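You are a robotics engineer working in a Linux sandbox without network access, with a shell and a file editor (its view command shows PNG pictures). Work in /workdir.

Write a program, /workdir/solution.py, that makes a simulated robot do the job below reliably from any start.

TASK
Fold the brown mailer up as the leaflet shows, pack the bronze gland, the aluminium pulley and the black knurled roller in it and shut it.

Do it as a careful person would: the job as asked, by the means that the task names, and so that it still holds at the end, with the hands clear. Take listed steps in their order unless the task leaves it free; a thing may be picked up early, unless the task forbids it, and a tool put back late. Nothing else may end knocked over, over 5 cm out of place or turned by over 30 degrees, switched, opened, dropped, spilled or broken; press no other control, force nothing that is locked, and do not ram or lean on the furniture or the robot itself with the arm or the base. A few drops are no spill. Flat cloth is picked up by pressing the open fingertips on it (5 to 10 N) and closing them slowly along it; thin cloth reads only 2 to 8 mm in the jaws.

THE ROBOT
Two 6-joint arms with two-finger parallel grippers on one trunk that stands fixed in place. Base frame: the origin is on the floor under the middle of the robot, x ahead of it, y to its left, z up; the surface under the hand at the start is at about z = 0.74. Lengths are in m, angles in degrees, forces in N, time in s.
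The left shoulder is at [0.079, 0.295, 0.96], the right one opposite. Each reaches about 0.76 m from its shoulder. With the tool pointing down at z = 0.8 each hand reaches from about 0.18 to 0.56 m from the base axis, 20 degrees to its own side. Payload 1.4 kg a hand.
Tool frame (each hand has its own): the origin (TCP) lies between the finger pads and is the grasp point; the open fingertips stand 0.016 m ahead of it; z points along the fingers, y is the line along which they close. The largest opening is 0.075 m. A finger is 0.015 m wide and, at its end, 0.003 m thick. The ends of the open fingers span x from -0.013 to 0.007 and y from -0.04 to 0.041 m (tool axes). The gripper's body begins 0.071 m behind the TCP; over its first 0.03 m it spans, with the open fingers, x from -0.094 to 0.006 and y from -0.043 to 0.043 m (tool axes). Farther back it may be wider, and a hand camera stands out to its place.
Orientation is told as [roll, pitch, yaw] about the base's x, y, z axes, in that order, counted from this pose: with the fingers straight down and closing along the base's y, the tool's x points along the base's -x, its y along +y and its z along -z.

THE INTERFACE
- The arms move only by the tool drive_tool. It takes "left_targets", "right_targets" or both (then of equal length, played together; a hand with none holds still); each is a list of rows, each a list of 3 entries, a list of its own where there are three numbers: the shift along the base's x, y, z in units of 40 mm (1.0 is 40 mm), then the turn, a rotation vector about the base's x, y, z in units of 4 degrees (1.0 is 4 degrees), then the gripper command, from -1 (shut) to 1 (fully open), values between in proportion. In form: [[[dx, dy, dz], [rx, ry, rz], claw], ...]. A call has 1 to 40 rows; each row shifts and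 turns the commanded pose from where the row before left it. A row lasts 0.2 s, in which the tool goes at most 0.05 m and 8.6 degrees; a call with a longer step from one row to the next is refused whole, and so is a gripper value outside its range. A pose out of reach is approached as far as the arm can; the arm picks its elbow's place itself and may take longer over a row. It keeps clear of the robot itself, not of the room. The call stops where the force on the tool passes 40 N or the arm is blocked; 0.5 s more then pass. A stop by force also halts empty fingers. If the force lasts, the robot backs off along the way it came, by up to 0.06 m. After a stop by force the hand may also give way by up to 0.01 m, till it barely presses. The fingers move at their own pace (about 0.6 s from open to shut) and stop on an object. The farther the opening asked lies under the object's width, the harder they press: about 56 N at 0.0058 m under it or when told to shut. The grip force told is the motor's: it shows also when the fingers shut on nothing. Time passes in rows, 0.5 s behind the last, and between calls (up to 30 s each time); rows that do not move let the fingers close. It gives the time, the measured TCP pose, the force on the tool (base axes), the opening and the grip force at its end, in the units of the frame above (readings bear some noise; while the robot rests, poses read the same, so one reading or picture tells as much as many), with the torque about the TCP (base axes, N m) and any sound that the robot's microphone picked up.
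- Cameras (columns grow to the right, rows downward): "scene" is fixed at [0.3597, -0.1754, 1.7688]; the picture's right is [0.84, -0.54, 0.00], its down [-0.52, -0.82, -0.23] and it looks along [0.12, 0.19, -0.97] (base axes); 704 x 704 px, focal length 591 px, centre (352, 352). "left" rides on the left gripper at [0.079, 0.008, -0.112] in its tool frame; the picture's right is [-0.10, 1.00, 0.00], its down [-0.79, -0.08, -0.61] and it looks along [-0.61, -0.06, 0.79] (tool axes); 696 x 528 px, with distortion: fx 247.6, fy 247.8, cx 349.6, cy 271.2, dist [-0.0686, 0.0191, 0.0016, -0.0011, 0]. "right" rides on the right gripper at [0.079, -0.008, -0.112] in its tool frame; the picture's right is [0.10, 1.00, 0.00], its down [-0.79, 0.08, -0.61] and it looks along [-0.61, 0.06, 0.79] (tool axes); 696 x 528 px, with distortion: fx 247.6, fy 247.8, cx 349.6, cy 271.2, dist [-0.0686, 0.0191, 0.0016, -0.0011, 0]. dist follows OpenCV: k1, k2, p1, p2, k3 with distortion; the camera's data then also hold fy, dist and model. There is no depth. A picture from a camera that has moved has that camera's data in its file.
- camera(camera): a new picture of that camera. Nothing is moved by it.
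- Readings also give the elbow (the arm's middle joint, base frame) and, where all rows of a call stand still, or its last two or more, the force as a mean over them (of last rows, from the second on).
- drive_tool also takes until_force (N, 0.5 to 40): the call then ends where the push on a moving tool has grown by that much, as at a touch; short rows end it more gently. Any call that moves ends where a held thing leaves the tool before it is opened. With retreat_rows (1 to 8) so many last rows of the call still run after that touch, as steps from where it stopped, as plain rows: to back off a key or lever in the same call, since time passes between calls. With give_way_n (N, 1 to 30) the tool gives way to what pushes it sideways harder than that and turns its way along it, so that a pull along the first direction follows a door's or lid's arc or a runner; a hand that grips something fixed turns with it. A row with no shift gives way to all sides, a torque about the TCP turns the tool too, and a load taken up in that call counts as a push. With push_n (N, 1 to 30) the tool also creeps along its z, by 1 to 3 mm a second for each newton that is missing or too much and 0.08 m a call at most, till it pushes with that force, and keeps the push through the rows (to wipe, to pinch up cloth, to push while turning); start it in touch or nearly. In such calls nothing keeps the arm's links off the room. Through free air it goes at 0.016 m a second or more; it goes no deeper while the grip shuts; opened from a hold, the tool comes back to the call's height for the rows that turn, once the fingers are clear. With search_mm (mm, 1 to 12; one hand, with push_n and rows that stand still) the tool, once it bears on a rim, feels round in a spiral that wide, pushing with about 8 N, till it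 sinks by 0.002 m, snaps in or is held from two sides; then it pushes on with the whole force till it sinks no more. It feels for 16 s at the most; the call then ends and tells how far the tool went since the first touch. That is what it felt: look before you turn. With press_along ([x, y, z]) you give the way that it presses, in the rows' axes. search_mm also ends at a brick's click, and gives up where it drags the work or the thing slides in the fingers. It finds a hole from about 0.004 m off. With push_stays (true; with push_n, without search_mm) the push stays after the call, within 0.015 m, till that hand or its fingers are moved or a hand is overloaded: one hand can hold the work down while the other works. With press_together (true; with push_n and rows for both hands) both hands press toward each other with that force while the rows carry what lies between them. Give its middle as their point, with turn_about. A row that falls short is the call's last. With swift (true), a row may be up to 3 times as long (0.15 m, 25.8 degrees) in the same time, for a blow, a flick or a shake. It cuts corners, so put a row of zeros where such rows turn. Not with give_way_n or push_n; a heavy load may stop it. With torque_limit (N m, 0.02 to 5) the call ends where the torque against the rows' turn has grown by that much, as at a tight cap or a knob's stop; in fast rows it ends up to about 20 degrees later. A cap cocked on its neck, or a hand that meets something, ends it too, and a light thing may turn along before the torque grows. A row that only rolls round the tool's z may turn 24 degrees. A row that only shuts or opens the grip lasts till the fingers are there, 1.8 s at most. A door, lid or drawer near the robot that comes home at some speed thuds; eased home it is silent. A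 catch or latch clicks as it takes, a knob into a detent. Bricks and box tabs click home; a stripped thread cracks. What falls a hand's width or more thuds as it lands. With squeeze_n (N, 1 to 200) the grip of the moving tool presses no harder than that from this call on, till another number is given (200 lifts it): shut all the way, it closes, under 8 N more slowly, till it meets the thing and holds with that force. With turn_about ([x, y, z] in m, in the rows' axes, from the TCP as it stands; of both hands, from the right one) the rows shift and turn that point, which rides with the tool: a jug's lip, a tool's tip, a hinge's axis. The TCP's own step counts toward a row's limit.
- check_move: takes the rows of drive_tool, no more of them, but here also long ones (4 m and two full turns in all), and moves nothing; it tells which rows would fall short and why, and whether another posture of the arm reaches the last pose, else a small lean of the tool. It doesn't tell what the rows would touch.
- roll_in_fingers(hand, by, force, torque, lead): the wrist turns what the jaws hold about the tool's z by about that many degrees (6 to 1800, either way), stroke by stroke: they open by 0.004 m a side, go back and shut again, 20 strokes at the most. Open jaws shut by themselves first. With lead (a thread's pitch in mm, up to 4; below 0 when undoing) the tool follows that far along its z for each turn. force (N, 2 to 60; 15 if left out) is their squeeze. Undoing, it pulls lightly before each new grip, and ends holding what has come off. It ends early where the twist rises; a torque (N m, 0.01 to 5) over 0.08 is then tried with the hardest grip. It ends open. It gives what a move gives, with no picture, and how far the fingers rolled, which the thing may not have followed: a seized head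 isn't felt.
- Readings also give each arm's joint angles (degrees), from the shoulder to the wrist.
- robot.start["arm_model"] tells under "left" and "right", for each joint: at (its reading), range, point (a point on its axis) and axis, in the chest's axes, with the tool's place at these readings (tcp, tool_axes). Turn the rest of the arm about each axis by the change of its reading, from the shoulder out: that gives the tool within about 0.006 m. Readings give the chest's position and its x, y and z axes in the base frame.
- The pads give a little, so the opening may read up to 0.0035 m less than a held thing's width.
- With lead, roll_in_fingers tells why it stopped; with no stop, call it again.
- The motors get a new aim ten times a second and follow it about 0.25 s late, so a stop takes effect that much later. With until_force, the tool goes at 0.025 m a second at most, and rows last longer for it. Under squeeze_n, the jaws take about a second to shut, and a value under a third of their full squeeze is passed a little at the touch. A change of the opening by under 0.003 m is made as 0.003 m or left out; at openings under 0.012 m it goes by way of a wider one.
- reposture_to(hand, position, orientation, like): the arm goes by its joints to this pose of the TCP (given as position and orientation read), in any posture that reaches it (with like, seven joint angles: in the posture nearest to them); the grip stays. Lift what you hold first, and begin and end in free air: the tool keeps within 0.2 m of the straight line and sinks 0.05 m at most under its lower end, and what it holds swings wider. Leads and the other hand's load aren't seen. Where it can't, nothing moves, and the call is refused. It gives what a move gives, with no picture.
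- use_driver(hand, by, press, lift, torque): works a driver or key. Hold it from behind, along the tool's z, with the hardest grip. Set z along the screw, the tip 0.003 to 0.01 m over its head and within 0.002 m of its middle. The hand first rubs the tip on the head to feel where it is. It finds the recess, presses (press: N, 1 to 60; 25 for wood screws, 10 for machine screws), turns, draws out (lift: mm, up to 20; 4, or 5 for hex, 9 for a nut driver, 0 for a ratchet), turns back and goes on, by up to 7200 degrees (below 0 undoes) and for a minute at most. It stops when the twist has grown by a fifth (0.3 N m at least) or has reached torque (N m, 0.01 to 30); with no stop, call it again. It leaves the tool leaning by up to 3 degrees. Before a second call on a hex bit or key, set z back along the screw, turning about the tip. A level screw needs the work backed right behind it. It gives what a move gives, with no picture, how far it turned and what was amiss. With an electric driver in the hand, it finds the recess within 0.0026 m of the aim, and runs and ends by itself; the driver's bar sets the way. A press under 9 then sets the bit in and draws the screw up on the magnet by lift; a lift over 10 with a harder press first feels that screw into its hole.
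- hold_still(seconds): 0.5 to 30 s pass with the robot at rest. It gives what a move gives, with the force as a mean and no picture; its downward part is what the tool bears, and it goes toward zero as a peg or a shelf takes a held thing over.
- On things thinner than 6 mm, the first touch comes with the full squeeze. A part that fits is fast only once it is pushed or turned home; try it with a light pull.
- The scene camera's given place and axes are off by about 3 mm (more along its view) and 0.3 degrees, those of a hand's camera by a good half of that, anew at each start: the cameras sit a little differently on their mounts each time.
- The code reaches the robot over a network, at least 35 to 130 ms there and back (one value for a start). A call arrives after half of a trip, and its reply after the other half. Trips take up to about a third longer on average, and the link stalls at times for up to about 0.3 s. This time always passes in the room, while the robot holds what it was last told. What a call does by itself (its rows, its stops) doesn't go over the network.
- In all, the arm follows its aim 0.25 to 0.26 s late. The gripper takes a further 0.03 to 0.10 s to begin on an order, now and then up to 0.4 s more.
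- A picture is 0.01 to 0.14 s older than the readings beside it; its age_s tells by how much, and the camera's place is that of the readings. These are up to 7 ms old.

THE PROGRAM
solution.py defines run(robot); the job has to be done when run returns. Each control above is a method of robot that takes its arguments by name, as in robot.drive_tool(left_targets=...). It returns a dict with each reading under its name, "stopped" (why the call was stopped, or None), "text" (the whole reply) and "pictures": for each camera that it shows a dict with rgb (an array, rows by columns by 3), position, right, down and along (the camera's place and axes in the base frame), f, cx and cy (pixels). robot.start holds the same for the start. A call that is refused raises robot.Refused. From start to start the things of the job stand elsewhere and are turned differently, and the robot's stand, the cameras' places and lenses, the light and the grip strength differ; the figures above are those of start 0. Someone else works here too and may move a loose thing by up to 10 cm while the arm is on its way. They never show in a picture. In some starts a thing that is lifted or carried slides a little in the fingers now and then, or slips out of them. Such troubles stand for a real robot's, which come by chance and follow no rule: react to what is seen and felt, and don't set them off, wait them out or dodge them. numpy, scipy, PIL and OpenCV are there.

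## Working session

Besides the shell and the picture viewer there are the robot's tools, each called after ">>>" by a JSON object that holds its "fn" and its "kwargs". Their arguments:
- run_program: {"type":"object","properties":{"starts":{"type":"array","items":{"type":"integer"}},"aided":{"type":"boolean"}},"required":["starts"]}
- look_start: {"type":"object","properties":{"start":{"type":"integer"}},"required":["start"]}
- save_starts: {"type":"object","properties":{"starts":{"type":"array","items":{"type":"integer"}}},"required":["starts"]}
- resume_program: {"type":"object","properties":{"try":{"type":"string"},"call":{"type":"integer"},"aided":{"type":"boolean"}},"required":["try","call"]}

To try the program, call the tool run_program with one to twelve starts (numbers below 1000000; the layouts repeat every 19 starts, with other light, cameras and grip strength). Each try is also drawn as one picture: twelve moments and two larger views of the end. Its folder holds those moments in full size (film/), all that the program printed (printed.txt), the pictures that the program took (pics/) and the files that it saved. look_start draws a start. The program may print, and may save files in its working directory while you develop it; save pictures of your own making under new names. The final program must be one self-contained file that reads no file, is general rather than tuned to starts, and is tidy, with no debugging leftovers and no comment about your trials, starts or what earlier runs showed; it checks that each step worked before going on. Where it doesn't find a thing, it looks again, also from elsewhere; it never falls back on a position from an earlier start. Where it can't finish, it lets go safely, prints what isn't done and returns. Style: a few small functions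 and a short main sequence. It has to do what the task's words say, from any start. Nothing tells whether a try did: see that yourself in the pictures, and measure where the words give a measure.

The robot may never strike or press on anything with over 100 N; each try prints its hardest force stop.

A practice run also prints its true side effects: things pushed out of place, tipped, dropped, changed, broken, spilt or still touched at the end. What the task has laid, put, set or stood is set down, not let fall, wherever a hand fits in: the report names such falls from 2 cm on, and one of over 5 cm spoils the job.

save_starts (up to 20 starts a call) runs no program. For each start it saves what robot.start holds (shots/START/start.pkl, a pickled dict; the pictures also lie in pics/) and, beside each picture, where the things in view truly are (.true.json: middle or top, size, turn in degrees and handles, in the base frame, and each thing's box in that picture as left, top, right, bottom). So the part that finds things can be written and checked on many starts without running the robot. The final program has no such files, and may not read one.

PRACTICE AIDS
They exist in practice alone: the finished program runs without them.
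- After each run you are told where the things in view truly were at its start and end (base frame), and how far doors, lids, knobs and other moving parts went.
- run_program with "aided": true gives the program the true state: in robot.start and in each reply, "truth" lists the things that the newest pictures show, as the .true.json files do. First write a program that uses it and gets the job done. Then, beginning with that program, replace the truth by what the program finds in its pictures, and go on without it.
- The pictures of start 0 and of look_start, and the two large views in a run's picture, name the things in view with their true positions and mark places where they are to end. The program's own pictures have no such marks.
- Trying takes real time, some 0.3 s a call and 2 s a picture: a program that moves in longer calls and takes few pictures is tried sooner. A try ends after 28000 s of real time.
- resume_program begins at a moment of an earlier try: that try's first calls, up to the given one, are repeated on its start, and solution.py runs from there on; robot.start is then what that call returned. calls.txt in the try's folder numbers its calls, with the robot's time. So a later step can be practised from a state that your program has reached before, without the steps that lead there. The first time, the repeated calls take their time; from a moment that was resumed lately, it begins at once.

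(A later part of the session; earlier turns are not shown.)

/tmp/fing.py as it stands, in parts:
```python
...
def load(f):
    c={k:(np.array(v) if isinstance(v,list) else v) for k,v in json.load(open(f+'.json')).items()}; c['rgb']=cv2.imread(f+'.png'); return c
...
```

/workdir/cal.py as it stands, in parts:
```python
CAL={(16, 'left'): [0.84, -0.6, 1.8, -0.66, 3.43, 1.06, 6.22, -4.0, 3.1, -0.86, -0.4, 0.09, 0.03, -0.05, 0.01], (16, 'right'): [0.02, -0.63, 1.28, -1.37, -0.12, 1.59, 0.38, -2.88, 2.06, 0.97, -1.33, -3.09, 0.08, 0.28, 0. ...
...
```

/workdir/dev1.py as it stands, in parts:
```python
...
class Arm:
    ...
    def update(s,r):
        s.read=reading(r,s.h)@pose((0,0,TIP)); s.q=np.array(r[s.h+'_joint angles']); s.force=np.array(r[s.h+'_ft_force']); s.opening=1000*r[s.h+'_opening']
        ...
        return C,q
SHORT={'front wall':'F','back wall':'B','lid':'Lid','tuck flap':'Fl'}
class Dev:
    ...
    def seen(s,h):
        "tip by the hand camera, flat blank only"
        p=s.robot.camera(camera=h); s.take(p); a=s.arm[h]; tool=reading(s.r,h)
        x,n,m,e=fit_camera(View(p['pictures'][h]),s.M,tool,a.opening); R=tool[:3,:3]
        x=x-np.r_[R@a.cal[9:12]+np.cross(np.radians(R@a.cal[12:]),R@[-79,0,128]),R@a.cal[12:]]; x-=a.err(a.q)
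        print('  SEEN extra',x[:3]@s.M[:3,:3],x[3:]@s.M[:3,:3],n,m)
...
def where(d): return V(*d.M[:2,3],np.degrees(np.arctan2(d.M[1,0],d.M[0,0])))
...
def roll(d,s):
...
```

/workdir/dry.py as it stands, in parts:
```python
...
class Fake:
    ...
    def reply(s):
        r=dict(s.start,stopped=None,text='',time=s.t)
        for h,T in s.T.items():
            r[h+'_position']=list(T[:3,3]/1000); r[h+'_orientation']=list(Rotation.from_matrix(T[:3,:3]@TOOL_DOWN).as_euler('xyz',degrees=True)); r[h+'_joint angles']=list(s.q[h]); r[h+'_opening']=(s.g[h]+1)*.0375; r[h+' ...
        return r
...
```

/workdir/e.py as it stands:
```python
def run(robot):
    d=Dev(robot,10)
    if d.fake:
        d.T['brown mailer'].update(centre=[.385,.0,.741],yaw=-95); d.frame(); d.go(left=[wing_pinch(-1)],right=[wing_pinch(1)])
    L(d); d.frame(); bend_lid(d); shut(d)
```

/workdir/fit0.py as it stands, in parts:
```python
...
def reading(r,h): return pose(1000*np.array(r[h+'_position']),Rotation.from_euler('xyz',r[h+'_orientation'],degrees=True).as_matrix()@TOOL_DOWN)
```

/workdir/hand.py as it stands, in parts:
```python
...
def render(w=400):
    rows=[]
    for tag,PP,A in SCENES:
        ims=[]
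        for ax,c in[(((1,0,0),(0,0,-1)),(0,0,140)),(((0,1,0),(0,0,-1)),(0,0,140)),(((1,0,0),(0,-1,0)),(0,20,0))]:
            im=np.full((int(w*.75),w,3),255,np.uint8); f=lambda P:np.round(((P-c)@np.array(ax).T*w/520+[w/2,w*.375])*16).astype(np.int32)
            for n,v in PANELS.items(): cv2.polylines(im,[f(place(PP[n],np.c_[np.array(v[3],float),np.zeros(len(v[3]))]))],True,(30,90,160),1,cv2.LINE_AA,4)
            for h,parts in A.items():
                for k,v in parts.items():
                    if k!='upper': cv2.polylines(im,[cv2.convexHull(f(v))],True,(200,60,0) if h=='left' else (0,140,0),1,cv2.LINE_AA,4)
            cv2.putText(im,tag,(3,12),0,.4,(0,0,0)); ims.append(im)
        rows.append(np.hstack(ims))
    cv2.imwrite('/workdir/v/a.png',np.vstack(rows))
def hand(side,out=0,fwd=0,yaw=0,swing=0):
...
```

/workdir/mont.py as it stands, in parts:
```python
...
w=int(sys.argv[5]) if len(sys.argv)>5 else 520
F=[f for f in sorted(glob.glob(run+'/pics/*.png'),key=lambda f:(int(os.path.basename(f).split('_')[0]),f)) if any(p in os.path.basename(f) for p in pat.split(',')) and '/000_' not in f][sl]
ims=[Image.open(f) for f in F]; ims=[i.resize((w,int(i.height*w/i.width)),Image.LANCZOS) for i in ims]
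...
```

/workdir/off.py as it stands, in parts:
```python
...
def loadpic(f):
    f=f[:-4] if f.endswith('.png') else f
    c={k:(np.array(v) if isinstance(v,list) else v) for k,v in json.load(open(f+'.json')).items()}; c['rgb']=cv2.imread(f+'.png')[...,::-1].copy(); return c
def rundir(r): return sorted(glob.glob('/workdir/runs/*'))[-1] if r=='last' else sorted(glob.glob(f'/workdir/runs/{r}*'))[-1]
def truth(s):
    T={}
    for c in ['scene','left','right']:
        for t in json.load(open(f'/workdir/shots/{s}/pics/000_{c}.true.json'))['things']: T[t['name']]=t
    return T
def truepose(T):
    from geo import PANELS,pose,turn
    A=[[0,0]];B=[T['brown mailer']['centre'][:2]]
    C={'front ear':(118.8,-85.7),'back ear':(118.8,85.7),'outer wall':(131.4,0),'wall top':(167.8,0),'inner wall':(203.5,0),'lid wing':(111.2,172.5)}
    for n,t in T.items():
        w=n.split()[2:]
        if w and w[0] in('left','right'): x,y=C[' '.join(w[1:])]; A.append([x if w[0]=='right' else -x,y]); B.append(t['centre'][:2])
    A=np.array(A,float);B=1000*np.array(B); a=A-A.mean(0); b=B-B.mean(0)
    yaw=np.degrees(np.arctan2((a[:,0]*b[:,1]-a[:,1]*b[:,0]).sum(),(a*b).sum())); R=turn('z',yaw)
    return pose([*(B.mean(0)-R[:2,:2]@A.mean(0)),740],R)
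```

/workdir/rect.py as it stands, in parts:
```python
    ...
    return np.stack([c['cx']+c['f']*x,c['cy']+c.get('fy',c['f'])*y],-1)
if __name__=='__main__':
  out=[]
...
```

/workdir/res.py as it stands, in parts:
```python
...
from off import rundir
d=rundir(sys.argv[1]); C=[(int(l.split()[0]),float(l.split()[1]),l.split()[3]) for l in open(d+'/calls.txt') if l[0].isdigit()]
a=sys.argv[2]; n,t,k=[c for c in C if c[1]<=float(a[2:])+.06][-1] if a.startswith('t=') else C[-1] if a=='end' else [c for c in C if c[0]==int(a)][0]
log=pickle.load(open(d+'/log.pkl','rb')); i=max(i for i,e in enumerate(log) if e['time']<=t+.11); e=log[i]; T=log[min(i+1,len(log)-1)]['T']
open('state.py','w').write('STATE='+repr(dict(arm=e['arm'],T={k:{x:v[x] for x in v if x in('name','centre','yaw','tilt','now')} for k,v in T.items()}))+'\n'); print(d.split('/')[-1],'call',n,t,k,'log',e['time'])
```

```bash
mkdir -p /workdir/src; cd /workdir; cat > src/a_geometry.py <<'E'
"""Fold the brown mailer, pack the three parts in it and shut it.

Lengths are in mm, angles in degrees and forces in N. The mailer's frame has its origin on the table
under the middle of the floor, X along its length, Y toward the lid and Z up. A side is LEFT or RIGHT,
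of the robot and of the mailer alike.
"""
from collections import namedtuple

import cv2
import numpy as np
from scipy import ndimage
from scipy.optimize import least_squares
from scipy.spatial import ConvexHull
from scipy.spatial.transform import Rotation

LEFT, RIGHT = -1, 1
SIDES = {LEFT: "left", RIGHT: "right"}
TABLE_Z = 740.0
CARD = 3.0
TIP = 16.0
TOOL_DOWN = np.diag([-1.0, 1.0, -1.0])


class Failed(Exception):
    """A step did not work and could not be put right."""


# ---------------------------------------------------------------- geometry

def vec(*numbers):
    return np.array(numbers, float)


def up(height):
    return vec(0, 0, height)


def unit(vectors):
    return vectors / (np.linalg.norm(vectors, axis=-1, keepdims=True) + 1e-9)


def wrap(angle):
    return (angle + 180) % 360 - 180


def turn(axis, degrees=1.0):
    axis = np.eye(3)["xyz".index(axis)] if isinstance(axis, str) else np.asarray(axis, float)
    return cv2.Rodrigues(np.radians(axis * degrees))[0]


def turn_between(start, end):
    return Rotation.from_matrix(end[:3, :3] @ start[:3, :3].T).as_rotvec(degrees=True)


def pose(position=(0, 0, 0), axes=np.eye(3)):
    matrix = np.eye(4)
    matrix[:3, :3], matrix[:3, 3] = axes, position
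    return matrix


def on_table(x, y, yaw=0.0):
    return pose((x, y, TABLE_Z), turn("z", yaw))


def place(matrix, points):
    return np.asarray(points, float) @ matrix[:3, :3].T + matrix[:3, 3]


def about(point, axes):
    return pose(np.asarray(point, float) - axes @ np.asarray(point, float), axes)


def nudged(matrix, change):
    """A pose shifted by change[:3] and turned in place by the rotation vector change[3:]."""
    return pose(matrix[:3, 3] + change[:3], turn(change[3:]) @ matrix[:3, :3])


def difference(start, end):
    return np.r_[end[:3, 3] - start[:3, 3], turn_between(start, end)]


def solid(corners, margin=0.0):
    """The convex hull of some points as twelve planes."""
    planes = np.unique(ConvexHull(corners).equations.round(3) + 0.0, axis=0) - [0, 0, 0, margin]
    return np.resize(planes, (12, 4))


def meets(eye, points, solids, reach):
    """For each solid and point: does the ray from the eye, up to `reach` times as far as the point, meet it?"""
    height = (solids @ np.append(eye, 1))[..., None]
    slope = solids[..., :3] @ (points - eye).T + 1e-9
    crossing = -height / slope
    enter = np.where(slope < 0, crossing, 0).max(1)
    leave = np.where(slope > 0, crossing, np.inf).min(1)
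    return np.maximum(enter, 0) < np.minimum(leave, reach)


# ---------------------------------------------------------------- the mailer's shape

Panel = namedtuple("Panel", "parent hinge axis outline")


def die_cut():
    """The panels by name, with their creases and outlines as they lie flat."""
    def mirrored(*half):
        return list(half) + [(-x, y) for x, y in half[::-1]]

    panels = {
        "floor": Panel(None, (0, 0), (0, 0), mirrored((98.3, -54), (98.3, 54))),
        "front": Panel("floor", (0, -54), (-1, 0), mirrored((95, -120), (95, -54))),
        "back": Panel("floor", (0, 54), (1, 0), mirrored((95, 54), (95, 120))),
        "lid": Panel("back", (0, 120), (1, 0), mirrored((87, 120), (87, 224.5))),
        "flap": Panel("lid", (0, 224.5), (1, 0), mirrored((82.5, 224.5), (82.5, 264), (78, 277), (65, 284))),
    }
    ear = [(95, 57), (141, 57), (145, 61), (145, 102), (121, 116), (95, 118)]
    paired = {
        "outer": ("floor", [(98.3, -55), (164.3, -55), (164.3, 55), (98.3, 55)]),
        "top": ("outer", [(164.3, -51), (171, -51), (171, 51), (164.3, 51)]),
        "inner": ("top", [(171, -51), (235.5, -48.3), (235.5, 48.3), (171, 51)]),
        "back ear": ("back", ear),
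        "front ear": ("front", [(x, -y) for x, y in ear[::-1]]),
        "wing": ("lid", [(87, 122), (99, 124), (110, 129), (122, 138), (133, 151), (144, 167), (144, 198), (87, 218)]),
    }
    for side, word in SIDES.items():
        for name, (parent, outline) in paired.items():
            parent = f"{word} {parent}" if parent in paired else parent
            corners = [(side * x, y) for x, y in outline][::side]
            panels[f"{word} {name}"] = Panel(parent, (side * outline[0][0], 0), (0, -side), corners)
    return panels


def lineage(name):
    return [name] + lineage(PANELS[name].parent) if name else []


def panel_edges(spacing=4.0):
    """Points along the panels' outlines: panel number, place, outward direction, and whether on a crease."""
    rows = []
    for number, panel in enumerate(PANELS.values()):
        ring = np.array(panel.outline, float)
        for start, end in zip(ring, np.roll(ring, -1, 0)):
            outward = unit(end - start)[::-1] * [1, -1]
            count = max(1, int(np.linalg.norm(end - start) / spacing))
            for x, y in np.linspace(start, end, 2 * count + 1)[1::2]:
                beyond = (x + 0.5 * outward[0], y + 0.5 * outward[1])
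                crease = any(cv2.pointPolygonTest(np.float32(p.outline), beyond, False) > 0 for p in PANELS.values())
                thumb_notch, tab = abs(x) < 14 and y < -119, abs(x) > 235 and 16 < abs(y) < 41
                if not thumb_notch and not tab:
                    rows.append((number, x, y, 0, *outward, 0, crease))
    rows = np.array(rows)
    return rows[:, 0].astype(int), rows[:, 1:4], rows[:, 4:7], rows[:, 7] > 0


PANELS = die_cut()
CREASES = list(PANELS)[1:]
CARRIES = np.array([[crease in lineage(name) for crease in CREASES] for name in PANELS])
PANEL_SOLIDS = np.array([solid([(x, y, z * CARD / 2) for x, y in p.outline for z in (-1, 1)]) for p in PANELS.values()])
EDGE_PANEL, EDGE_POINT, EDGE_OUTWARD, EDGE_IS_CREASE = panel_edges()


def panel_poses(mailer):
    """The pose of each panel's flat coordinates. A mailer is a dict of x, y, yaw and its creases' angles."""
    poses = {None: on_table(mailer["x"], mailer["y"], mailer["yaw"]) @ pose(up(CARD / 2))}
    for name, panel in PANELS.items():
        poses[name] = poses[panel.parent] @ about((*panel.hinge, 0), turn((*panel.axis, 0), mailer.get(name, 0)))
    return np.array([poses[name] for name in PANELS])


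def flat_mailer(x=0.0, y=0.0, yaw=0.0):
    return {"x": x, "y": y, "yaw": yaw, **dict.fromkeys(CREASES, 0.0)}
E
cat > src/b_vision.py <<'E'


# ---------------------------------------------------------------- pictures

def blur(image, width):
    return cv2.GaussianBlur(image, (0, 0), width)


def sample(image, pixels):
    """The image's values at an array of pixels; zero outside of it."""
    flat = pixels.reshape(-1, pixels.shape[-2], 2).astype(np.float32)
    return cv2.remap(image, flat, None, cv2.INTER_LINEAR).reshape(pixels.shape[:-1] + image.shape[2:])


def table_colour(picture):
    """The colour of the green table top in a picture that shows much of it."""
    pixels = blur(np.float32(picture["rgb"]), 2)[::4, ::4].reshape(-1, 3)
    pixels = pixels[pixels[:, 1] > 45]
    hue = pixels / pixels[:, 1:2]
    table = hue.sum(1) + hue[:, 0] < np.percentile(hue.sum(1) + hue[:, 0], 15)
    for _ in range(4):
        table = np.linalg.norm(hue - np.median(hue[table], 0), axis=1) < 0.05
    return np.median(hue[table], 0) * np.median(pixels[table, 1])


def camera_pose(picture):
    axes = Rotation.from_matrix(np.array([picture[key] for key in ("right", "down", "along")]).T).as_matrix()
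    return pose(1000 * np.array(picture["position"]), axes)


class View:
    """A picture in units of the table's colour, its camera's pose and how unsure that is, and what may hide things."""

    def __init__(self, picture, table, camera, slack, hiding):
        self.pose, self.slack, self.hiding = camera, np.resize(np.repeat(slack, 6 // len(slack)), 6), hiding
        self.focal = vec(picture["f"], picture.get("fy", picture["f"]))
        self.centre = vec(picture["cx"], picture["cy"]) - 0.5
        self.lens = picture.get("dist", np.zeros(5))
        self.colour = np.float32(picture["rgb"] / table)
        red, green, blue = np.moveaxis(self.colour, 2, 0)
        self.shades = blur(np.dstack([(red + green) / 2, red - (green + 2 * blue) / 3]), 0.7)
        soft = blur(self.shades, 1.5)
        self.brown = np.clip((soft[..., 1] / (soft[..., 0] + 0.05) - 0.1) / 0.18, 0, 1)

    def project(self, points):
        local = place(np.linalg.inv(self.pose), points)
        x, y = (np.clip(local[..., i] / np.maximum(local[..., 2], 1), -2, 2) for i in (0, 1))
        k1, k2, p1, p2, _ = self.lens
        r = x * x + y * y
        gain = 1 + k1 * r + k2 * r * r
        bent = x * gain + 2 * p1 * x * y + p2 * (r + 2 * x * x), y * gain + p1 * (r + 2 * y * y) + 2 * p2 * x * y
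        return np.stack(bent, -1) * self.focal + self.centre

    def shows(self, points):
        inside = (np.abs(self.project(points) - self.centre) < self.centre - 12).all(-1)
        return inside & ~meets(self.pose[:3, 3], points, self.hiding, 1).any(0)

    def from_above(self, xs, ys, height=0.0):
        """The picture's colours on a level grid, rows along x and columns along y."""
        grid = np.stack([*np.meshgrid(xs, ys, indexing="ij"), np.full((len(xs), len(ys)), TABLE_Z + height)], -1)
        return sample(self.colour, self.project(grid))


# ---------------------------------------------------------------- matching the mailer's shape to pictures

Edges = namedtuple("Edges", "panel point pull pixel normal width outer")


def visible_edges(view, mailer, chosen=True):
    """The panel edges that the view should show.

    For each: its panel, point, pixels moved per mm, pixel, outward normal in the picture, the width of the
    cut face behind it, and whether it is part of the mailer's silhouette.
    """
    poses, eye = panel_poses(mailer), view.pose[:3, 3]
    chosen = np.flatnonzero(np.ones(len(EDGE_PANEL), bool) & chosen)
    panel = EDGE_PANEL[chosen]
    axes, origin = poses[panel, :3, :3], poses[panel, :3, 3]
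    middle, outward = (axes @ EDGE_POINT[chosen, :, None])[..., 0] + origin, (axes @ EDGE_OUTWARD[chosen, :, None])[..., 0]
    face = axes[..., 2] * np.sign(((eye - middle) * axes[..., 2]).sum(1, keepdims=True))
    point = middle + face * CARD / 2
    across = unit(np.cross(np.cross(face, outward), point - eye))
    across *= np.sign((across * outward).sum(1, keepdims=True))
    pixel = view.project(point)
    normal = unit(view.project(point + np.cross(face, outward)) - pixel)[:, ::-1] * [1, -1]
    scale = ((view.project(point + across) - pixel) * normal).sum(1)
    normal, scale = normal * np.sign(scale)[:, None], np.abs(scale)
    width = np.maximum(-CARD * (face * across).sum(1), 0)
    solids = PANEL_SOLIDS @ np.linalg.inv(poses)
    others = np.arange(len(PANELS))[:, None] != panel
    hidden = (meets(eye, point, solids, 1 - 2.5 / np.linalg.norm(point - eye, axis=1)) & others).any(0)
    outer = ~(meets(eye, point + across * (width[:, None] + 3.5), solids, 9) & others).any(0)
    keep = view.shows(point) & ~hidden & (outer | ~EDGE_IS_CREASE[chosen]) & (scale > 0.1)
    return Edges(*(array[keep] for array in (panel, point, across * scale[:, None], pixel, normal, width * scale, outer)))


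def edge_evidence(view, edges, offsets, span=1.0):
    """How much the picture looks like each edge, at some offsets along its normal."""
    def step(at):
        pixels = [edges.pixel[:, None] + (at + side * span)[..., None] * edges.normal[:, None] for side in (-1, 1)]
        inside, outside = (sample(view.shades, p) for p in pixels)
        light, brown = np.moveaxis((inside - outside) / (inside[..., :1] + outside[..., :1] + 0.3), 2, 0)
        return np.where(edges.outer[:, None], np.maximum(3 * brown + 0.3 * np.abs(light), 0), np.abs(light))

    at = offsets + np.zeros((len(edges.pixel), 1))
    return step(at) + 0.5 * step(at + edges.width[:, None])


def agreement(views, mailer, chosen=True, leeway=2.0):
    """Edges found less edges missed, and the share found."""
    found = [np.zeros(0)]
    for view in views:
        edges = visible_edges(view, mailer, chosen)
        if len(edges.pixel):
            strength = edge_evidence(view, edges, np.arange(-leeway, leeway + 0.1), 1.5).max(1)
            on_card = sample(view.brown, edges.pixel - 2.5 * edges.normal)
            beside_card = sample(view.brown, edges.pixel + (edges.width[:, None] + 4) * edges.normal)
            found.append(np.clip(strength / 0.12, 0, 1) * (0.3 + 0.7 * on_card) * (1 - 0.5 * beside_card * edges.outer))
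    found = np.concatenate(found)
    return (found - 0.4).sum(), found.sum() / (len(found) + 1)


def search_place(view, mailer, reach, yaws, grid=5.0):
    """The mailer moved to where its silhouette best fits the brown in the view."""
    brown, best = blur(view.brown, 2), (-np.inf, mailer)
    shifts = np.array([(x, y, 0) for x in np.arange(-reach, reach + 1, grid) for y in np.arange(-reach, reach + 1, grid)])
    for yaw in yaws:
        turned = {**mailer, "yaw": mailer["yaw"] + yaw}
        edges = visible_edges(view, turned, np.arange(len(EDGE_PANEL)) % 3 == 0)
        point, across = edges.point[edges.outer], unit(edges.pull[edges.outer])
        if len(point):
            inside, outside = (sample(brown, view.project(point + side * 7 * across + shifts[:, None])) for side in (-1, 1))
            score = (inside - outside).sum(1)
            x, y, _ = shifts[score.argmax()]
            best = max(best, (score.max(), {**turned, "x": turned["x"] + x, "y": turned["y"] + y}), key=lambda b: b[0])
    return best[1]


def search_crease(views, mailer, name, spread):
    """The mailer with one crease at the angle that best fits the views."""
    chosen = CARRIES[EDGE_PANEL, CREASES.index(name)]
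    step = 2.0 if name in ("back", "lid") else 3.0
    angles = np.arange(max(mailer[name] - 2.5 * spread, -90), min(mailer[name] + 2.5 * spread, 176), step)
    scores = [agreement(views, {**mailer, name: a}, chosen, 3)[0] - ((a - mailer[name]) / spread) ** 2 for a in angles]
    return {**mailer, name: angles[np.argmax(scores)]}


def edge_motion(view, mailer, edges):
    """How far each edge moves in the picture with each of the mailer's numbers, and with the camera."""
    poses = panel_poses(mailer)[1:]
    hinges = np.array([place(p, (*PANELS[name].hinge, 0)) for p, name in zip(poses, CREASES)])
    axes = np.array([p[:3, :2] @ PANELS[name].axis for p, name in zip(poses, CREASES)])
    moment = np.radians(np.cross(edges.point[:, None] - hinges, edges.pull[:, None]))
    yaw = np.radians(np.cross(edges.point - (mailer["x"], mailer["y"], 0), edges.pull))[:, 2]
    camera = np.c_[edges.pull, np.radians(np.cross(edges.point - view.pose[:3, 3], edges.pull))]
    return np.c_[edges.pull[:, :2], yaw, (moment * axes).sum(2) * CARRIES[edges.panel]], -camera


def refine(views, mailer, spreads, reaches=(8, 5, 3, 2.5), expected=None):
    """Fit the mailer and the views' poses to the nearest edges. Returns the mailer and the fit's information."""
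    names, cameras = list(mailer), [view.pose for view in views]
    prior = np.r_[[(expected or mailer)[name] for name in names], np.zeros(6 * len(views))]
    state = np.r_[list(mailer.values()), np.zeros(6 * len(views))]
    belief = np.diag(np.concatenate([[spreads.get(name, 0.01) for name in names]] + [v.slack for v in views]) ** -2.0)
    for reach in reaches:
        slopes, misses = [np.zeros((0, len(state)))], [np.zeros(0)]
        for number, view in enumerate(views):
            edges = visible_edges(view, mailer)
            if len(edges.pixel):
                offsets = np.linspace(-reach, reach, 25)
                evidence = edge_evidence(view, edges, offsets, max(1, reach / 6))
                peak = (evidence * np.exp(-0.5 * (offsets / reach) ** 2)).argmax(1)
                before, top, after = (evidence[np.arange(len(peak)), np.clip(peak + i, 0, 24)] for i in (-1, 0, 1))
                miss = offsets[peak] + reach / 24 * np.clip((before - after) / np.minimum(before - 2 * top + after, -1e-9), -1, 1)
                slope = np.zeros((len(peak), len(state)))
                own = len(names) + 6 * number
                slope[:, :len(names)], slope[:, own:own + 6] = edge_motion(view, mailer, edges)
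                good = (top > 0.06) & (peak > 0) & (peak < 24)
                slopes.append(slope[good])
                misses.append(miss[good])
        slope, miss, change, scale = np.vstack(slopes), np.concatenate(misses), 0 * state, max(reach / 4, 0.7)
        for _ in range(6):
            weight = 1 / (scale ** 2 + (miss - slope @ change) ** 2) / 4
            information = slope.T @ (weight[:, None] * slope)
            change = np.linalg.solve(information + belief, slope.T @ (weight * miss) + belief @ (prior - state))
        state += change
        mailer = dict(zip(names, state))
        for view, camera, correction in zip(views, cameras, state[len(names):].reshape(-1, 6)):
            view.pose = nudged(camera, correction)
    return mailer, information
E
cat > /tmp/v1.py <<'E'
import sys,time; sys.path.insert(0,'/workdir')
from off import loadpic,truth,truepose
exec(open('/workdir/src/a_geometry.py').read()+open('/workdir/src/b_vision.py').read())
np.set_printoptions(precision=1,suppress=True,linewidth=200)
NONE=np.zeros((0,12,4))
for s in range(19):
    t0=time.time(); M=truepose(truth(s)); tr=vec(*M[:2,3],np.degrees(np.arctan2(M[1,0],M[0,0])))
    p=loadpic(f'/workdir/shots/{s}/pics/000_scene'); v=View(p,table_colour(p),camera_pose(p),(3,3,5,.3,.3,.3),NONE); c0=v.pose
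    m=search_place(v,flat_mailer(420,0,0),220,range(0,360,6),8); m0=m
    m,I=refine([v],m,dict(x=50,y=50,yaw=20),(10,6,4,3,2.5))
    e=lambda m:vec(m['x']-tr[0],m['y']-tr[1],wrap(m['yaw']-tr[2]))
    print(s,e(m0),e(m),difference(c0,v.pose),np.round(agreement([v],m),2),round(time.time()-t0,1))
E
python3 /tmp/v1.py
```

```text
0 [-6.1  1.9 -0. ] [-7.5 -1.   0.2] [ 0.   0.  -3.5  0.   0.  -0. ] [219.6   0.8] 3.0
1 [ 7.9  1.4 -2.4] [-0.9 -3.7 -0.1] [ 0.   0.  -5.9  0.1  0.4  0. ] [169.3   0.7] 2.8
2 [ 8.3 -5.2  2.9] [6.5 1.2 0. ] [ 0.  -0.  -6.8  0.1  0.1 -0. ] [187.9   0.8] 2.9
3 [-0.2 12.  -2.3] [4.1 5.6 0.1] [-0.   0.  -3.9 -0.1  0.1  0. ] [180.1   0.8] 2.7
4 [4.3 8.  1.4] [1.3 2.  0.1] [ 0.   0.  -0.2 -0.2  0.  -0. ] [270.3   0.9] 2.7
5 [ 6.1  7.3 -1.3] [-0.8 -3.2  0.2] [ 0.   0.  -7.2 -0.3  0.3  0. ] [232.9   0.9] 2.9
6 [3.2 3.  1.8] [-3.3 -3.1  0. ] [ 0.   0.  -5.6 -0.1  0.4  0. ] [238.4   0.9] 2.8
7 [-4.7 -9.8  0.3] [-4.2 -3.2  0. ] [-0.  -0.  -3.4  0.1 -0.1 -0. ] [238.4   0.9] 2.8
8 [2.  3.7 0. ] [0.1 6.1 0.3] [ 0. -0. -5. -0. -0. -0.] [91.   0.6] 2.9
9 [ 7.3  1.2 -0.5] [6.  2.8 0.2] [ 0. -0. -3. -0.  0. -0.] [145.8   0.7] 2.7
10 [ 4.5 -0.7 -1. ] [-3.5 -4.5  0. ] [ 0.   0.  -7.2 -0.   0.3 -0. ] [159.1   0.7] 2.9
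11 [1.4 6.  1.4] [0.9 2.5 0.1] [ 0.   0.  -3.8 -0.2 -0.1  0. ] [118.4   0.6] 2.7
12 [-3.1 -0.3 -2.3] [-4.8  5.3  0.2] [ 0.  -0.  -6.1  0.  -0.  -0. ] [268.4   0.9] 2.8
13 [-6.1 -7.   0.7] [-4.4 -0.3 -0.1] [-0.  -0.  -6.4  0.1  0.1  0. ] [170.5   0.7] 2.7
14 [8.8 4.2 3.2] [-1.  -2.6  0.3] [ 0.   0.  -6.4 -0.2  0.2  0. ] [169.5   0.7] 2.9
15 [-4.4 -0.3  1.4] [-3.2 -2.5  0.1] [-0.   0.  -3.  -0.1  0.1  0. ] [230.3   0.9] 2.7
16 [-1.  -2.   1.2] [-3.   0.2 -0.1] [ 0.  -0.   0.3  0.1  0.2 -0. ] [191.3   0.8] 2.8
17 [ 3.9  4.8 -1.1] [-4.2  5.9  0. ] [ 0.  -0.  -2.4  0.2  0.3  0. ] [230.3   0.9] 2.7
18 [-2.   5.7  0.4] [-2.3  3.5 -0.1] [ 0.   0.  -6.1 -0.1  0.1  0. ] [153.2   0.7] 3.0
```

```bash
cd /workdir; grep -h -o "STOP.*\|RESTORED.*\|RESYNC.*\|.\{80\}short by.\{120\}" runs/*/printed.txt | cut -c1-260 | sed 's/[0-9.]\+/N/g' | sort | uniq -c | sort -rn | head -14; grep -h "STOP" runs/06*/printed.txt | head -3 | cut -c1-250; sed -n 1,50p dry.py
```

```text
      5 STOP stopped in row N (left hand): the arm was blocked (hand on something outside); the commanded pose is now the measured one
      5 RESTORED stopped in row N (right hand): the held thing left the tool; the comma None
      3 STOP stopped in row N (right hand): the arm was blocked (hand on something outside); the c of N
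      2 STOP stopped in row N (right hand): the held thing left the tool; the commanded pose is now the measured one of N
      2 STOP stopped in row N (right hand): the held thing left the tool; the commanded pose is no of N
      2 STOP stopped in row N (right hand): the force on the tool passed its limit at N N (the readings are from after the stop); the commanded pose is now the measured one
      2 STOP stopped in row N (right hand): the force on the tool passed its limit at N N (the re of N
      1 STOP stopped in row N (right hand): the force on the tool passed its limit at N N (the r of N
      1 STOP stopped in row N (right hand): the arm was blocked; the commanded pose is now the measured one
      1 STOP stopped in row N (left hand): the held thing left the tool; the commanded pose is now the measured one of N
      1 STOP stopped in row N (left hand): the arm was blocked (forearm on something outside); the commanded pose is now the measured one of N
      1 RESTORED stopped in row N (right hand): the held thing left the tool; the comma stopped in row N (right hand): the held thing left the tool; the commanded pose is now the measured one
import sys,pickle,importlib.util,io,contextlib,traceback
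from hand import *
from off import truth
from fit0 import reading
class Fake:
    class Refused(Exception): pass
    angle=60
    def __init__(s,n):
        s.start=pickle.load(open(f'/workdir/shots/{n%19}/start.pkl','rb')); s.truth=list(truth(n%19).values()); s.start['truth']=s.truth
        s.T={h:reading(s.start,h) for h in('left','right')}; s.q={h:np.array(s.start[h+'_joint angles']) for h in s.T}; s.g={h:1 for h in s.T}; s.n=0; s.t=0
    def reply(s):
        r=dict(s.start,stopped=None,text='',time=s.t)
        for h,T in s.T.items():
            r[h+'_position']=list(T[:3,3]/1000); r[h+'_orientation']=list(Rotation.from_matrix(T[:3,:3]@TOOL_DOWN).as_euler('xyz',degrees=True)); r[h+'_joint angles']=list(s.q[h]); r[h+'_opening']=(s.g[h]+1)*.0375; r[h+'_ft_force']=[0,0,9.]
        return r
    def camera(s,camera): return s.reply()
    def hold_still(s,seconds): return s.reply()
    def drive_tool(s,left_targets=None,right_targets=None,**kw):
        rows={h:v for h,v in(('left',left_targets),('right',right_targets)) if v}; s.n+=1; W={}; N=len(list(rows.values())[0]); s.t+=N*.2+.6
        def note(k,v,i,extra=''):
            if k not in W or v<W[k][0]: W[k]=(v,f'{k}={v:.0f}@{i+1}/{N}{extra}')
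        for i in range(N):
            for h,v in rows.items():
                d,r,g=v[i]; T=s.T[h]; s.T[h]=pose(T[:3,3]+40*np.array(d),turn(r,4)@T[:3,:3]); s.g[h]=g
                if np.linalg.norm(d)>1.25 or np.linalg.norm(r)>2.15: note('STEP',0,i)
                s.q[h],e=ik(h,s.T[h]@pose((0,0,TIP)),s.q[h]); lim=np.array(ARM[h]['range']); m=np.minimum(s.q[h]-lim[:,0],lim[:,1]-s.q[h])[JOINTS]
                if e>1: note(h[0]+' UNREACH',-e,i,f' J{m.argmin()+1}')
                elif m.min()<4: note(h[0]+f' J{m.argmin()+1}',m.min(),i)
            if i%3 and i<N-1: continue
            A={}
            for h in s.T:
                A[h]={n:place(s.T[h],v) for n,v in hand_parts((s.g[h]+1)*37.5).items() if n[:2] not in('f1','f3')}; P,Ax,_=joint_axes(ARM[h],s.q[h])
                A[h].update(drum=cyl(P[5],Ax[5],34,-5,47),j4=cyl(P[4],Ax[4],34,-35,35))
                if h in rows:
                    for k,v in A[h].items():
                        v=dense(v); d=min(np.where((v[:,2]>800)&(v[:,2]<890),v[:,0]-178,99).min(),np.where((v[:,2]>890)&(abs(v[:,1])<200),v[:,0]-150,99).min())
                        if d<8: note(h[0]+' keepout',d,i,' '+k)
            for a,v in A['left'].items():
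                for b,u in A['right'].items():
                    if np.linalg.norm(v.mean(0)-u.mean(0))<140:
                        d=min(sd(v,dense(u)),sd(u,dense(v)))
                        if d<8: note('hands',d,i,f' {a}-{b}')
        if W:
            ln=[f.lineno-s.base for f in traceback.extract_stack() if f.filename.endswith('solution.py') and f.name!='go']
            print(f'call {s.n} e.py:{ln}',*[v[1] for v in W.values()],sep='  ',file=sys.stderr)
        return s.reply()
spec=importlib.util.spec_from_file_location('sol','/workdir/solution.py'); m=importlib.util.module_from_spec(spec); spec.loader.exec_module(m)
f=Fake(int(sys.argv[1])); f.base=len(open('solution.py').readlines())-len(open('e.py').readlines())
with contextlib.redirect_stdout(io.StringIO()): m.run(f)
print('dry ok',f.n,'calls',round(f.t),'s')
```

```bash
cd /workdir
cat > src/c_arms.py <<'E'


# ---------------------------------------------------------------- the arms

JOINTS = [0, 1, 3, 4, 5, 6]
JOINT_STIFFNESS = vec(80, 80, 80, 10, 10, 10)
ERROR_SPREAD = np.repeat([2.0, 10.0, 1.5, 0.2], [6, 3, 3, 3])
FULL_OPENING = 75.0
NOTHING = np.zeros(3)

# The point `at` of the tool, counted from between the fingertips, goes to `point` and pushes there.
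Aim = namedtuple("Aim", "point axes force at twist", defaults=(NOTHING, NOTHING, NOTHING))


def lean(side, out=0.0, back=0.0, yaw=0.0, swing=0.0):
    """Tool axes in the mailer's frame.

    The jaws close along X at yaw 0 and along Y at yaw 90. The hand then leans out to its side and back
    toward the robot, and swings its fingers round toward the lid.
    """
    return turn("z", -side * swing) @ turn("x", back) @ turn("y", side * out) @ turn("z", 90 + side * yaw) @ TOOL_DOWN


def block(xs, ys, zs):
    return [(x, y, z) for x in xs for y in ys for z in zs]


def link(start, end, radius):
    along = unit(end - start)
    across = unit(np.cross(along, (0.3, 0.5, 0.8)))
    corners = block((-radius, radius), (-radius, radius), (-radius, np.linalg.norm(end - start) + radius))
    return solid(place(pose(start, np.c_[across, np.cross(along, across), along]), corners))


class Arm:
    """One arm: its readings, what it was last told, and how its readings differ from the truth."""

    def __init__(self, name, start):
        model = start["arm_model"][name]
        self.name = name
        self.pivots, self.axes, self.zero = (np.array(model[key])[JOINTS] for key in ("point", "axis", "at"))
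        self.tool = pose(1000 * np.array(model["tcp"]), np.array(model["tool_axes"]).T) @ pose(up(TIP))
        self.chest = pose(1000 * np.array(start["chest position"]))
        self.errors, self.sightings, self.sag, self.loaded = np.zeros(15), [], np.zeros(6), False
        self.read(start)
        self.told, self.told_opening = self.reading, min(self.opening, FULL_OPENING)

    def read(self, reply):
        axes = Rotation.from_euler("xyz", reply[f"{self.name}_orientation"], degrees=True).as_matrix() @ TOOL_DOWN
        self.reading = pose(1000 * np.array(reply[f"{self.name}_position"]), axes) @ pose(up(TIP))
        self.angles = np.array(reply[f"{self.name}_joint angles"])[JOINTS]
        self.opening = 1000 * reply[f"{self.name}_opening"]

    def chain(self, angles):
        """Points on the joints' axes, the axes, and the pose of the fingertips."""
        frame, pivots, axes = self.chest, [], []
        for pivot, axis, angle in zip(1000 * self.pivots, self.axes, angles - self.zero):
            pivots.append(place(frame, pivot))
            axes.append(frame[:3, :3] @ axis)
            frame = frame @ about(pivot, turn(axis, angle))
        return np.array(pivots), np.array(axes), frame @ self.tool

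    def jacobian(self, angles):
        pivots, axes, tip = self.chain(angles)
        return np.r_[np.cross(np.radians(axes), tip[:3, 3] - pivots).T, axes.T], tip

    def solve(self, target, angles):
        for _ in range(20):
            slope, tip = self.jacobian(angles)
            miss = difference(tip, target)
            if np.abs(miss).max() < 0.2:
                break
            change = np.linalg.solve(slope.T @ slope + 1e-3 * np.eye(6), slope.T @ miss)
            angles = angles + change * min(1, 25 / np.abs(change).max())
        return angles

    def flexed(self, angles, change):
        return self.chain(angles + change)[2] @ np.linalg.inv(self.chain(angles)[2])

    def correction(self, angles, errors):
        """From read to true poses. The errors are six joint offsets, the base's shift and the camera's mount."""
        return pose(errors[6:9]) @ self.flexed(angles, errors[:6])

    def tip(self):
        return self.correction(self.angles, self.errors) @ self.reading

    def camera(self, given, angles, errors):
        return self.correction(angles, errors) @ given @ nudged(np.eye(4), errors[9:])

    def calibrate(self, given, seen, information):
        """Fit the errors to all sightings so far: camera poses as they were given and as they were seen."""
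        spread = np.linalg.inv(information + 1e-4 * np.eye(6)) + np.diag(np.repeat([0.4, 0.12], 3) ** 2)
        self.sightings.append((given, self.angles, seen, np.linalg.cholesky(np.linalg.inv(spread)).T))

        def misses(errors):
            each = [weight @ difference(self.camera(g, angles, errors), s) for g, angles, s, weight in self.sightings]
            return np.concatenate([miss / (1 + miss @ miss / 60) ** 0.25 for miss in each] + [errors / ERROR_SPREAD])

        self.errors = least_squares(misses, self.errors, x_scale=ERROR_SPREAD, ftol=1e-4).x

    def order(self, aim, frame, angles):
        """The pose to ask for so that the soft arm holds an aim, and its joint angles there."""
        target = frame @ pose(aim.point, aim.axes) @ pose(-vec(*aim.at))
        angles = self.solve(target, angles)
        force, twist = frame[:3, :3] @ aim.force, frame[:3, :3] @ aim.twist
        slope = self.jacobian(angles)[0]
        moment = np.cross(target[:3, :3] @ aim.at, force) / 1000 + twist
        give = np.degrees((np.degrees(slope[:3].T @ force) / 1000 + slope[3:].T @ moment) / JOINT_STIFFNESS)
        read_angles = angles - self.errors[:6]
        wanted = np.linalg.inv(self.correction(read_angles, self.errors)) @ target
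        return nudged(self.flexed(read_angles, give) @ wanted, self.sag), angles

    def solids(self, from_outside):
        """Rough shapes of the hand and, for other cameras than its own, of the arm."""
        gap = self.opening / 2
        parts = [block((-6, 6), (s * gap, s * (gap + 2)), [0]) + block((-90, 6), (s * gap, s * (gap + 30)), (-71, -87))
                 for s in SIDES]
        parts += [block((-95, 8), (-58, 58), (-84, -118)), block((-74, -14), (-30, 30), (-118, -216))]
        if from_outside:
            parts.append(block((-20, 100), (-14, 14), (-120, -150)))
        solids = [solid(place(self.tip(), part), 7 if from_outside else 3) for part in parts]
        if from_outside:
            pivots, axes, _ = self.chain(self.angles)
            solids += [link(pivots[i], pivots[i + 1], 42) for i in (1, 2, 3)] + [link(pivots[4], pivots[4] + 15 * axes[4], 40)]
        return solids
E
python3 - <<'E'
import pickle,numpy as np
s=pickle.load(open('/workdir/shots/3/start.pkl','rb')); print([k for k in s]); print(s['chest position'] if 'chest position' in s else None)
for k in range(19):
    s=pickle.load(open(f'/workdir/shots/{k}/start.pkl','rb')); print(k,*[np.round(1000*np.array(s[h+'_position'])).astype(int).tolist()+np.round(s[h+'_orientation']).astype(int).tolist() for h in('left','right')],end=' | ')
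E
```

```text
['stopped', 'text', 'time', 'left_position', 'left_orientation', 'left_ft_force', 'left_moment', 'left_opening', 'left_grip_force', 'left_joint angles', 'left_elbow', 'right_position', 'right_orientation', 'right_ft_force', 'right_moment', 'right_opening', 'right_grip_force', 'right_joint angles', 'right_elbow', 'chest position', 'chest axes', 'pictures', 'arm_model']
[-0.0001, -0.0, 0.9599]
0 [329, 217, 984, 0, 0, 0] [321, -92, 953, 1, 0, 0] | 1 [292, 162, 989, 0, 0, 0] [307, -129, 990, 0, 0, 0] | 2 [277, 281, 973, 0, 0, 0] [273, -3, 952, 0, 0, 0] | 3 [317, 107, 952, 0, 0, 0] [324, -224, 1000, 0, 0, 0] | 4 [340, 199, 952, -1, 0, 0] [270, -36, 953, 0, 0, 0] | 5 [340, 334, 952, 0, 0, 0] [268, -48, 953, 0, 0, 0] | 6 [338, 203, 986, 0, 0, 0] [265, -62, 1010, 0, 0, 0] | 7 [332, 518, 950, 1, 0, 0] [347, -187, 952, 0, 0, 0] | 8 [290, 165, 984, 0, 0, 0] [262, -68, 1004, 0, 1, 1] | 9 [307, 132, 952, 0, 0, 0] [294, -158, 998, 0, 0, 0] | 10 [353, 177, 951, 0, 0, 0] [324, -76, 952, 0, 0, 0] | 11 [339, 202, 953, 0, 0, 0] [308, -128, 994, 0, 0, 0] | 12 [239, 487, 1003, 1, 0, 0] [352, -486, 951, -1, 0, 0] | 13 [305, 251, 976, 0, 0, 0] [271, -36, 951, 0, 0, 0] | 14 [260, 77, 998, -1, 0, 0] [339, -201, 952, 0, 0, 0] | 15 [330, 218, 952, 0, 0, 0] [262, -77, 1001, 1, 0, 0] | 16 [333, 213, 951, 0, 0, 0] [270, -34, 972, 0, 0, 0] | 17 [310, 340, 974, 0, 0, 0] [272, -12, 952, 0, 0, 0] | 18 [310, 306, 951, 0, -1, 0] [272, 0, 951, 0, 0, 0] | 
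```

```bash
cd /workdir; cat >> src/b_vision.py <<'E'


def fit_mailer(views, mailer, spreads):
    """The mailer as the views show it, starting from what is expected and how unsure each number is."""
    expected, unsure = mailer, [name for name in CREASES if spreads[name] > 4]
    sure = ~CARRIES[:, [CREASES.index(name) for name in unsure]].any(1)[EDGE_PANEL]
    if spreads["x"] > 5:
        mailer = search_place(views[0], mailer, 2.5 * spreads["x"], spreads["yaw"] * np.linspace(-2, 2, 9), 4)
    mailer, _ = refine(views, mailer, spreads, (12, 6), expected, sure)
    for name in unsure:
        mailer = search_crease(views, mailer, name, spreads[name])
    return refine(views, mailer, spreads, (8, 5, 3, 2.5), expected)[0]
E
python3 - <<'E'
s=open('/workdir/src/b_vision.py').read()
s=s.replace("reaches=(8, 5, 3, 2.5), expected=None):","reaches, expected=None, chosen=True):").replace("            edges = visible_edges(view, mailer)\n            if len(edges.pixel):\n                offsets","            edges = visible_edges(view, mailer, chosen)\n            if len(edges.pixel):\n                offsets")
s=s.replace("names, cameras = list(mailer), [view.pose for view in views]","names = list(mailer)").replace("state = np.r_[list(mailer.values()), np.zeros(6 * len(views))]","state = np.concatenate([list(mailer.values())] + [difference(view.given, view.pose) for view in views])")
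s=s.replace("for view, camera, correction in zip(views, cameras, state[len(names):].reshape(-1, 6)):\n            view.pose = nudged(camera, correction)","for view, correction in zip(views, state[len(names):].reshape(-1, 6)):\n            view.pose = nudged(view.given, correction)")
s=s.replace("self.pose, self.slack, self.hiding = camera, np.resize(np.repeat(slack, 6 // len(slack)), 6), hiding","self.given, self.pose, self.slack, self.hiding = camera, camera, np.repeat(slack, 3), np.array(hiding)")
open('/workdir/src/b_vision.py','w').write(s)
E
cat > oldset.py <<'E'
"looks of the old dev runs -> /tmp/old.pkl"
from off import *
LONG={'front wall':'front','back wall':'back','lid':'lid','tuck flap':'flap'}
def state(T):
    m=T['brown mailer']; o=dict(x=1000*m['centre'][0],y=1000*m['centre'][1],yaw=m['yaw'])
    for n,x in T.items():
        if 'now' in x: w=n[13:]; o[LONG.get(w,w.replace('outer wall','outer').replace('inner wall','inner').replace('wall top','top').replace('lid wing','wing'))]=x['now']
    return o,m['tilt']
if __name__=='__main__':
    out=[]
    for r in ['047','048','060','062','063','064','065','066','069','070','074','076']:
        d=rundir(r); log=pickle.load(open(d+'/log.pkl','rb')); C=[float(l.split()[1]) for l in open(d+'/calls.txt') if l[0].isdigit() and 'camera' in l.split()[3]]
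        P=[f for f in sorted(glob.glob(d+'/pics/*.png'),key=lambda f:int(os.path.basename(f).split('_')[0])) if '/000_' not in f]; C=C[-len(P):]; n=0
        for i in range(len(P)-2):
            if [p.split('_')[-1][0] for p in P[i:i+3]]!=['l','r','s'] or len(C)!=len(P): continue
            k=max([j for j,e in enumerate(log) if e['time']<=C[i]+.01],default=None)
            if k is None or k+1>=len(log) or (i+3<len(P) and C[i+3]<log[k+1]['time']): continue
            out.append(dict(run=r,pics=P[i:i+3],t=C[i],log=log[k],truth=state(log[k+1]['T']))); n+=1
        print(r,len(P),len(C),n)
    pickle.dump(out,open('/tmp/old.pkl','wb'))
E
python3 oldset.py
cat > /tmp/v2.py <<'E'
import sys,time,pickle; sys.path.insert(0,'/workdir')
from off import loadpic,truth,truepose
from cal import CAL
exec(''.join(open('/workdir/src/'+f).read() for f in('a_geometry.py','b_vision.py','c_arms.py')))
np.set_printoptions(precision=1,suppress=True,linewidth=200)
S=pickle.load(open('/workdir/shots/10/start.pkl','rb')); D=pickle.load(open('/tmp/old.pkl','rb'))
TAB={c:table_colour(S['pictures'][c]) for c in('scene','left','right')}
M=truepose(truth(10)); p=S['pictures']['scene']; v=View(p,TAB['scene'],camera_pose(p),(5,.3),np.zeros((0,12,4)))
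refine([v],flat_mailer(*M[:2,3],np.degrees(np.arctan2(M[1,0],M[0,0]))),{},(10,6,4,3,2.5)); SCENE=v.pose
A={h:Arm(h,S) for h in('left','right')}
def views(e):
    for h,a in A.items():
        a.angles=e['log']['q'][h][JOINTS]; a.reading=e['log']['read'][h]; c,g,b=e['log']['arm'][h]; a.opening=max((g+1)*37.5,3); a.errors=np.array(CAL[10,h]); a.loaded=np.linalg.norm((np.array(c)-a.reading)[:3,3])>9
    V=[View(loadpic(e['pics'][2]),TAB['scene'],SCENE,(1,.05),A['left'].solids(True)+A['right'].solids(True))]
    for h,o,f in(('left','right',0),('right','left',1)):
        a=A[h]; p=loadpic(e['pics'][f]); E=a.errors.copy(); R=a.reading[:3,:3]; cam=camera_pose(p); E[9:12]=cam[:3,:3].T@R@E[9:12]; E[12:]=cam[:3,:3].T@R@E[12:]
        V.append(View(p,TAB[h],a.camera(cam,a.angles,E),(5,1.5) if a.loaded else (1,.3),a.solids(False)+A[o].solids(True)))
    return V
def draw(V,m):
    ims=[]
    for v in V:
        im=np.clip(v.colour*[105,110,100],0,255).astype(np.uint8); e=visible_edges(v,m)
        if len(e.pixel):
            st=edge_evidence(v,e,np.arange(-2,2.1),1.5).max(1)
            for p,o,s in zip(e.pixel,e.outer,st): cv2.circle(im,tuple(np.round(p*16).astype(int)),14,(255,0,0) if s<.08 else (0,0,255) if o else (0,255,255),-1,cv2.LINE_AA,4)
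        if im.shape[0]>600: c=np.clip(v.project(vec(m['x'],m['y'],760)).astype(int),176,704-176); im=cv2.resize(im[c[1]-176:c[1]+176,c[0]-176:c[0]+176],(528,528))
        ims.append(im)
    return np.hstack(ims)
def test(i,show=None):
    e=D[i]; tr={**flat_mailer(),**e['truth'][0]}; prev={**flat_mailer(),**D[i-1]['truth'][0]}; rng=np.random.default_rng(i)
    sp={n:15 if abs(tr[n]-prev[n])>4 and 'top' not in n else 2 for n in CREASES}; sp.update(x=3,y=3,yaw=2)
    m0={n:tr[n]+rng.normal()*sp[n]*.7 for n in tr}; V=views(e); t0=time.time(); m=fit_mailer(V,m0,sp)
    err={n:m[n]-tr[n] for n in tr}; sc=agreement(V,m)
    if show is not None: show.append(draw(V,m))
    return f"{i} {e['run']} t{e['t']:.0f} tilt{e['truth'][1]} {vec(err['x'],err['y'],err['yaw'])} B{err['back']:.1f} sh{sc[1]:.2f} "+' '.join(f"{n}:{tr[n]:.0f}{err[n]:+.0f}" for n in CREASES if abs(err[n])>4),err,time.time()-t0,sc[1]
if __name__=='__main__':
    if len(sys.argv)>1:
        show=[]
        for i in sys.argv[1:]: print(test(int(i),show)[0])
        cv2.imwrite('/workdir/v/a.png',np.vstack(show)[...,::-1])
    else:
        R=[test(i) for i in range(1,len(D),2) if D[i]['truth'][1]<2]
        for r in R:
            if ':' in r[0] or max(abs(r[1][k]) for k in('x','y','yaw','back'))>2: print(r[0])
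        print(len(R),'median abs',{k:round(float(np.median([abs(r[1][k]) for r in R])),1) for k in R[0][1]},'time',np.mean([r[2] for r in R]),'share',np.percentile([r[3] for r in R],[0,10,50,90])*100)
E
time python3 /tmp/v2.py
```

```text
047 83 83 22
048 40 40 11
060 72 72 23
062 21 21 1
063 27 27 7
064 15 15 4
065 81 81 25
066 51 51 15
069 28 28 7
070 49 49 14
074 90 90 26
076 39 39 11
3 047 t113 tilt0 [ 0.6 -1.2  0.2] B-0.6 sh0.93 left inner:0+4
19 047 t252 tilt0 [0.7 0.5 0.4] B0.7 sh0.91 right front ear:16-19
33 060 t197 tilt0 [ 0.2  0.7 -0.1] B-0.6 sh0.91 right inner:0+4
47 060 t301 tilt0 [-0.5  0.6  0.2] B0.6 sh0.89 right inner:7+4
49 060 t310 tilt0 [-0.4  2.4 -0.1] B0.1 sh0.89 right inner:1+5
63 063 t220 tilt0 [ 2.2  1.1 -0.3] B0.8 sh0.80 
77 065 t297 tilt0 [0.5 0.7 0.4] B0.4 sh0.81 right front ear:172-7
85 065 t339 tilt0 [ 1.3  0.1 -0.4] B-0.0 sh0.81 right inner:61-13
87 065 t344 tilt0 [-0.2  0.  -0.2] B-0.7 sh0.93 right front ear:97-18
89 065 t350 tilt0 [-1.3  0.4  0.1] B-1.1 sh0.88 right inner:121-6
97 066 t327 tilt0 [-1.1  2.1  0.2] B-0.3 sh0.90 
101 066 t340 tilt0 [ 0.7 -0.2 -0.2] B0.2 sh0.85 right back ear:97-19 right front ear:97+15
103 066 t348 tilt0 [ 1.6 -0.  -0.2] B1.6 sh0.90 right front ear:90-8
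107 066 t363 tilt0 [ 0.3 -0.4  0.6] B-0.8 sh0.90 right inner:87+28
111 069 t375 tilt0 [ 0.2  0.2 -0.4] B-0.8 sh0.93 right inner:104-6
121 070 t405 tilt0 [1.  0.2 0.1] B-0.2 sh0.90 left inner:34-31 left front ear:110+8
123 070 t413 tilt0 [-1.4 -1.6  0.1] B-0.8 sh0.80 left front ear:94-12
129 074 t413 tilt0 [ 0.4 -0.3 -0.1] B0.1 sh0.89 left inner:77+25
131 074 t424 tilt0 [ 0.6  0.5 -0.2] B-0.1 sh0.86 right front ear:90-5
133 074 t431 tilt0 [-0.3 -0.6  0.4] B0.1 sh0.94 left top:80+5 left inner:100+5 right front ear:90-5
135 074 t436 tilt0 [ 0.1 -0.4  0.5] B0.9 sh0.94 right back ear:90-5
141 074 t546 tilt0 [ 0.6  1.8 -0.1] B-1.2 sh0.90 left wing:2+4
145 074 t574 tilt0 [ 0.9  0.5 -0. ] B-0.7 sh0.87 right wing:172-5
149 074 t604 tilt0 [1.9 0.4 0. ] B-2.0 sh0.88 left wing:102-5
155 076 t592 tilt0 [ 0.5 -0.6  0.1] B0.3 sh0.87 flap:75+4
157 076 t596 tilt0 [-0.6 -0.7 -0.2] B-0.3 sh0.70 right back ear:90-4
159 076 t611 tilt0 [ 0.8 -0.2  0. ] B0.5 sh0.88 left wing:103-16 right wing:104-12
165 076 t638 tilt0 [ 1.7 -0.5 -0. ] B0.3 sh0.94 left top:80-4
80 median abs {'x': 0.6, 'y': 0.5, 'yaw': 0.2, 'front': 1.1, 'back': 0.4, 'lid': 0.7, 'flap': 0.5, 'left outer': 0.4, 'left top': 1.2, 'left inner': 1.2, 'left back ear': 0.8, 'left front ear': 0.7, 'left wing': 0.5, 'right outer': 0.6, 'right top': 0.9, 'right inner': 1.1, 'right back ear': 0.9, 'right front ear': 1.0, 'right wing': 0.4} time 0.2464720666408539 share [69.9 83.1 90.1 93.8]
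real	0m26.717s
user	0m33.745s
sys	0m0.664s
```

```bash
cd /workdir; python3 /tmp/v2.py 159 19 101
```

```text
159 076 t611 tilt0 [ 0.8 -0.2  0. ] B0.5 sh0.88 left wing:103-16 right wing:104-12
19 047 t252 tilt0 [0.7 0.5 0.4] B0.7 sh0.91 right front ear:16-19
101 066 t340 tilt0 [ 0.7 -0.2 -0.2] B0.2 sh0.85 right back ear:97-19 right front ear:97+15
```

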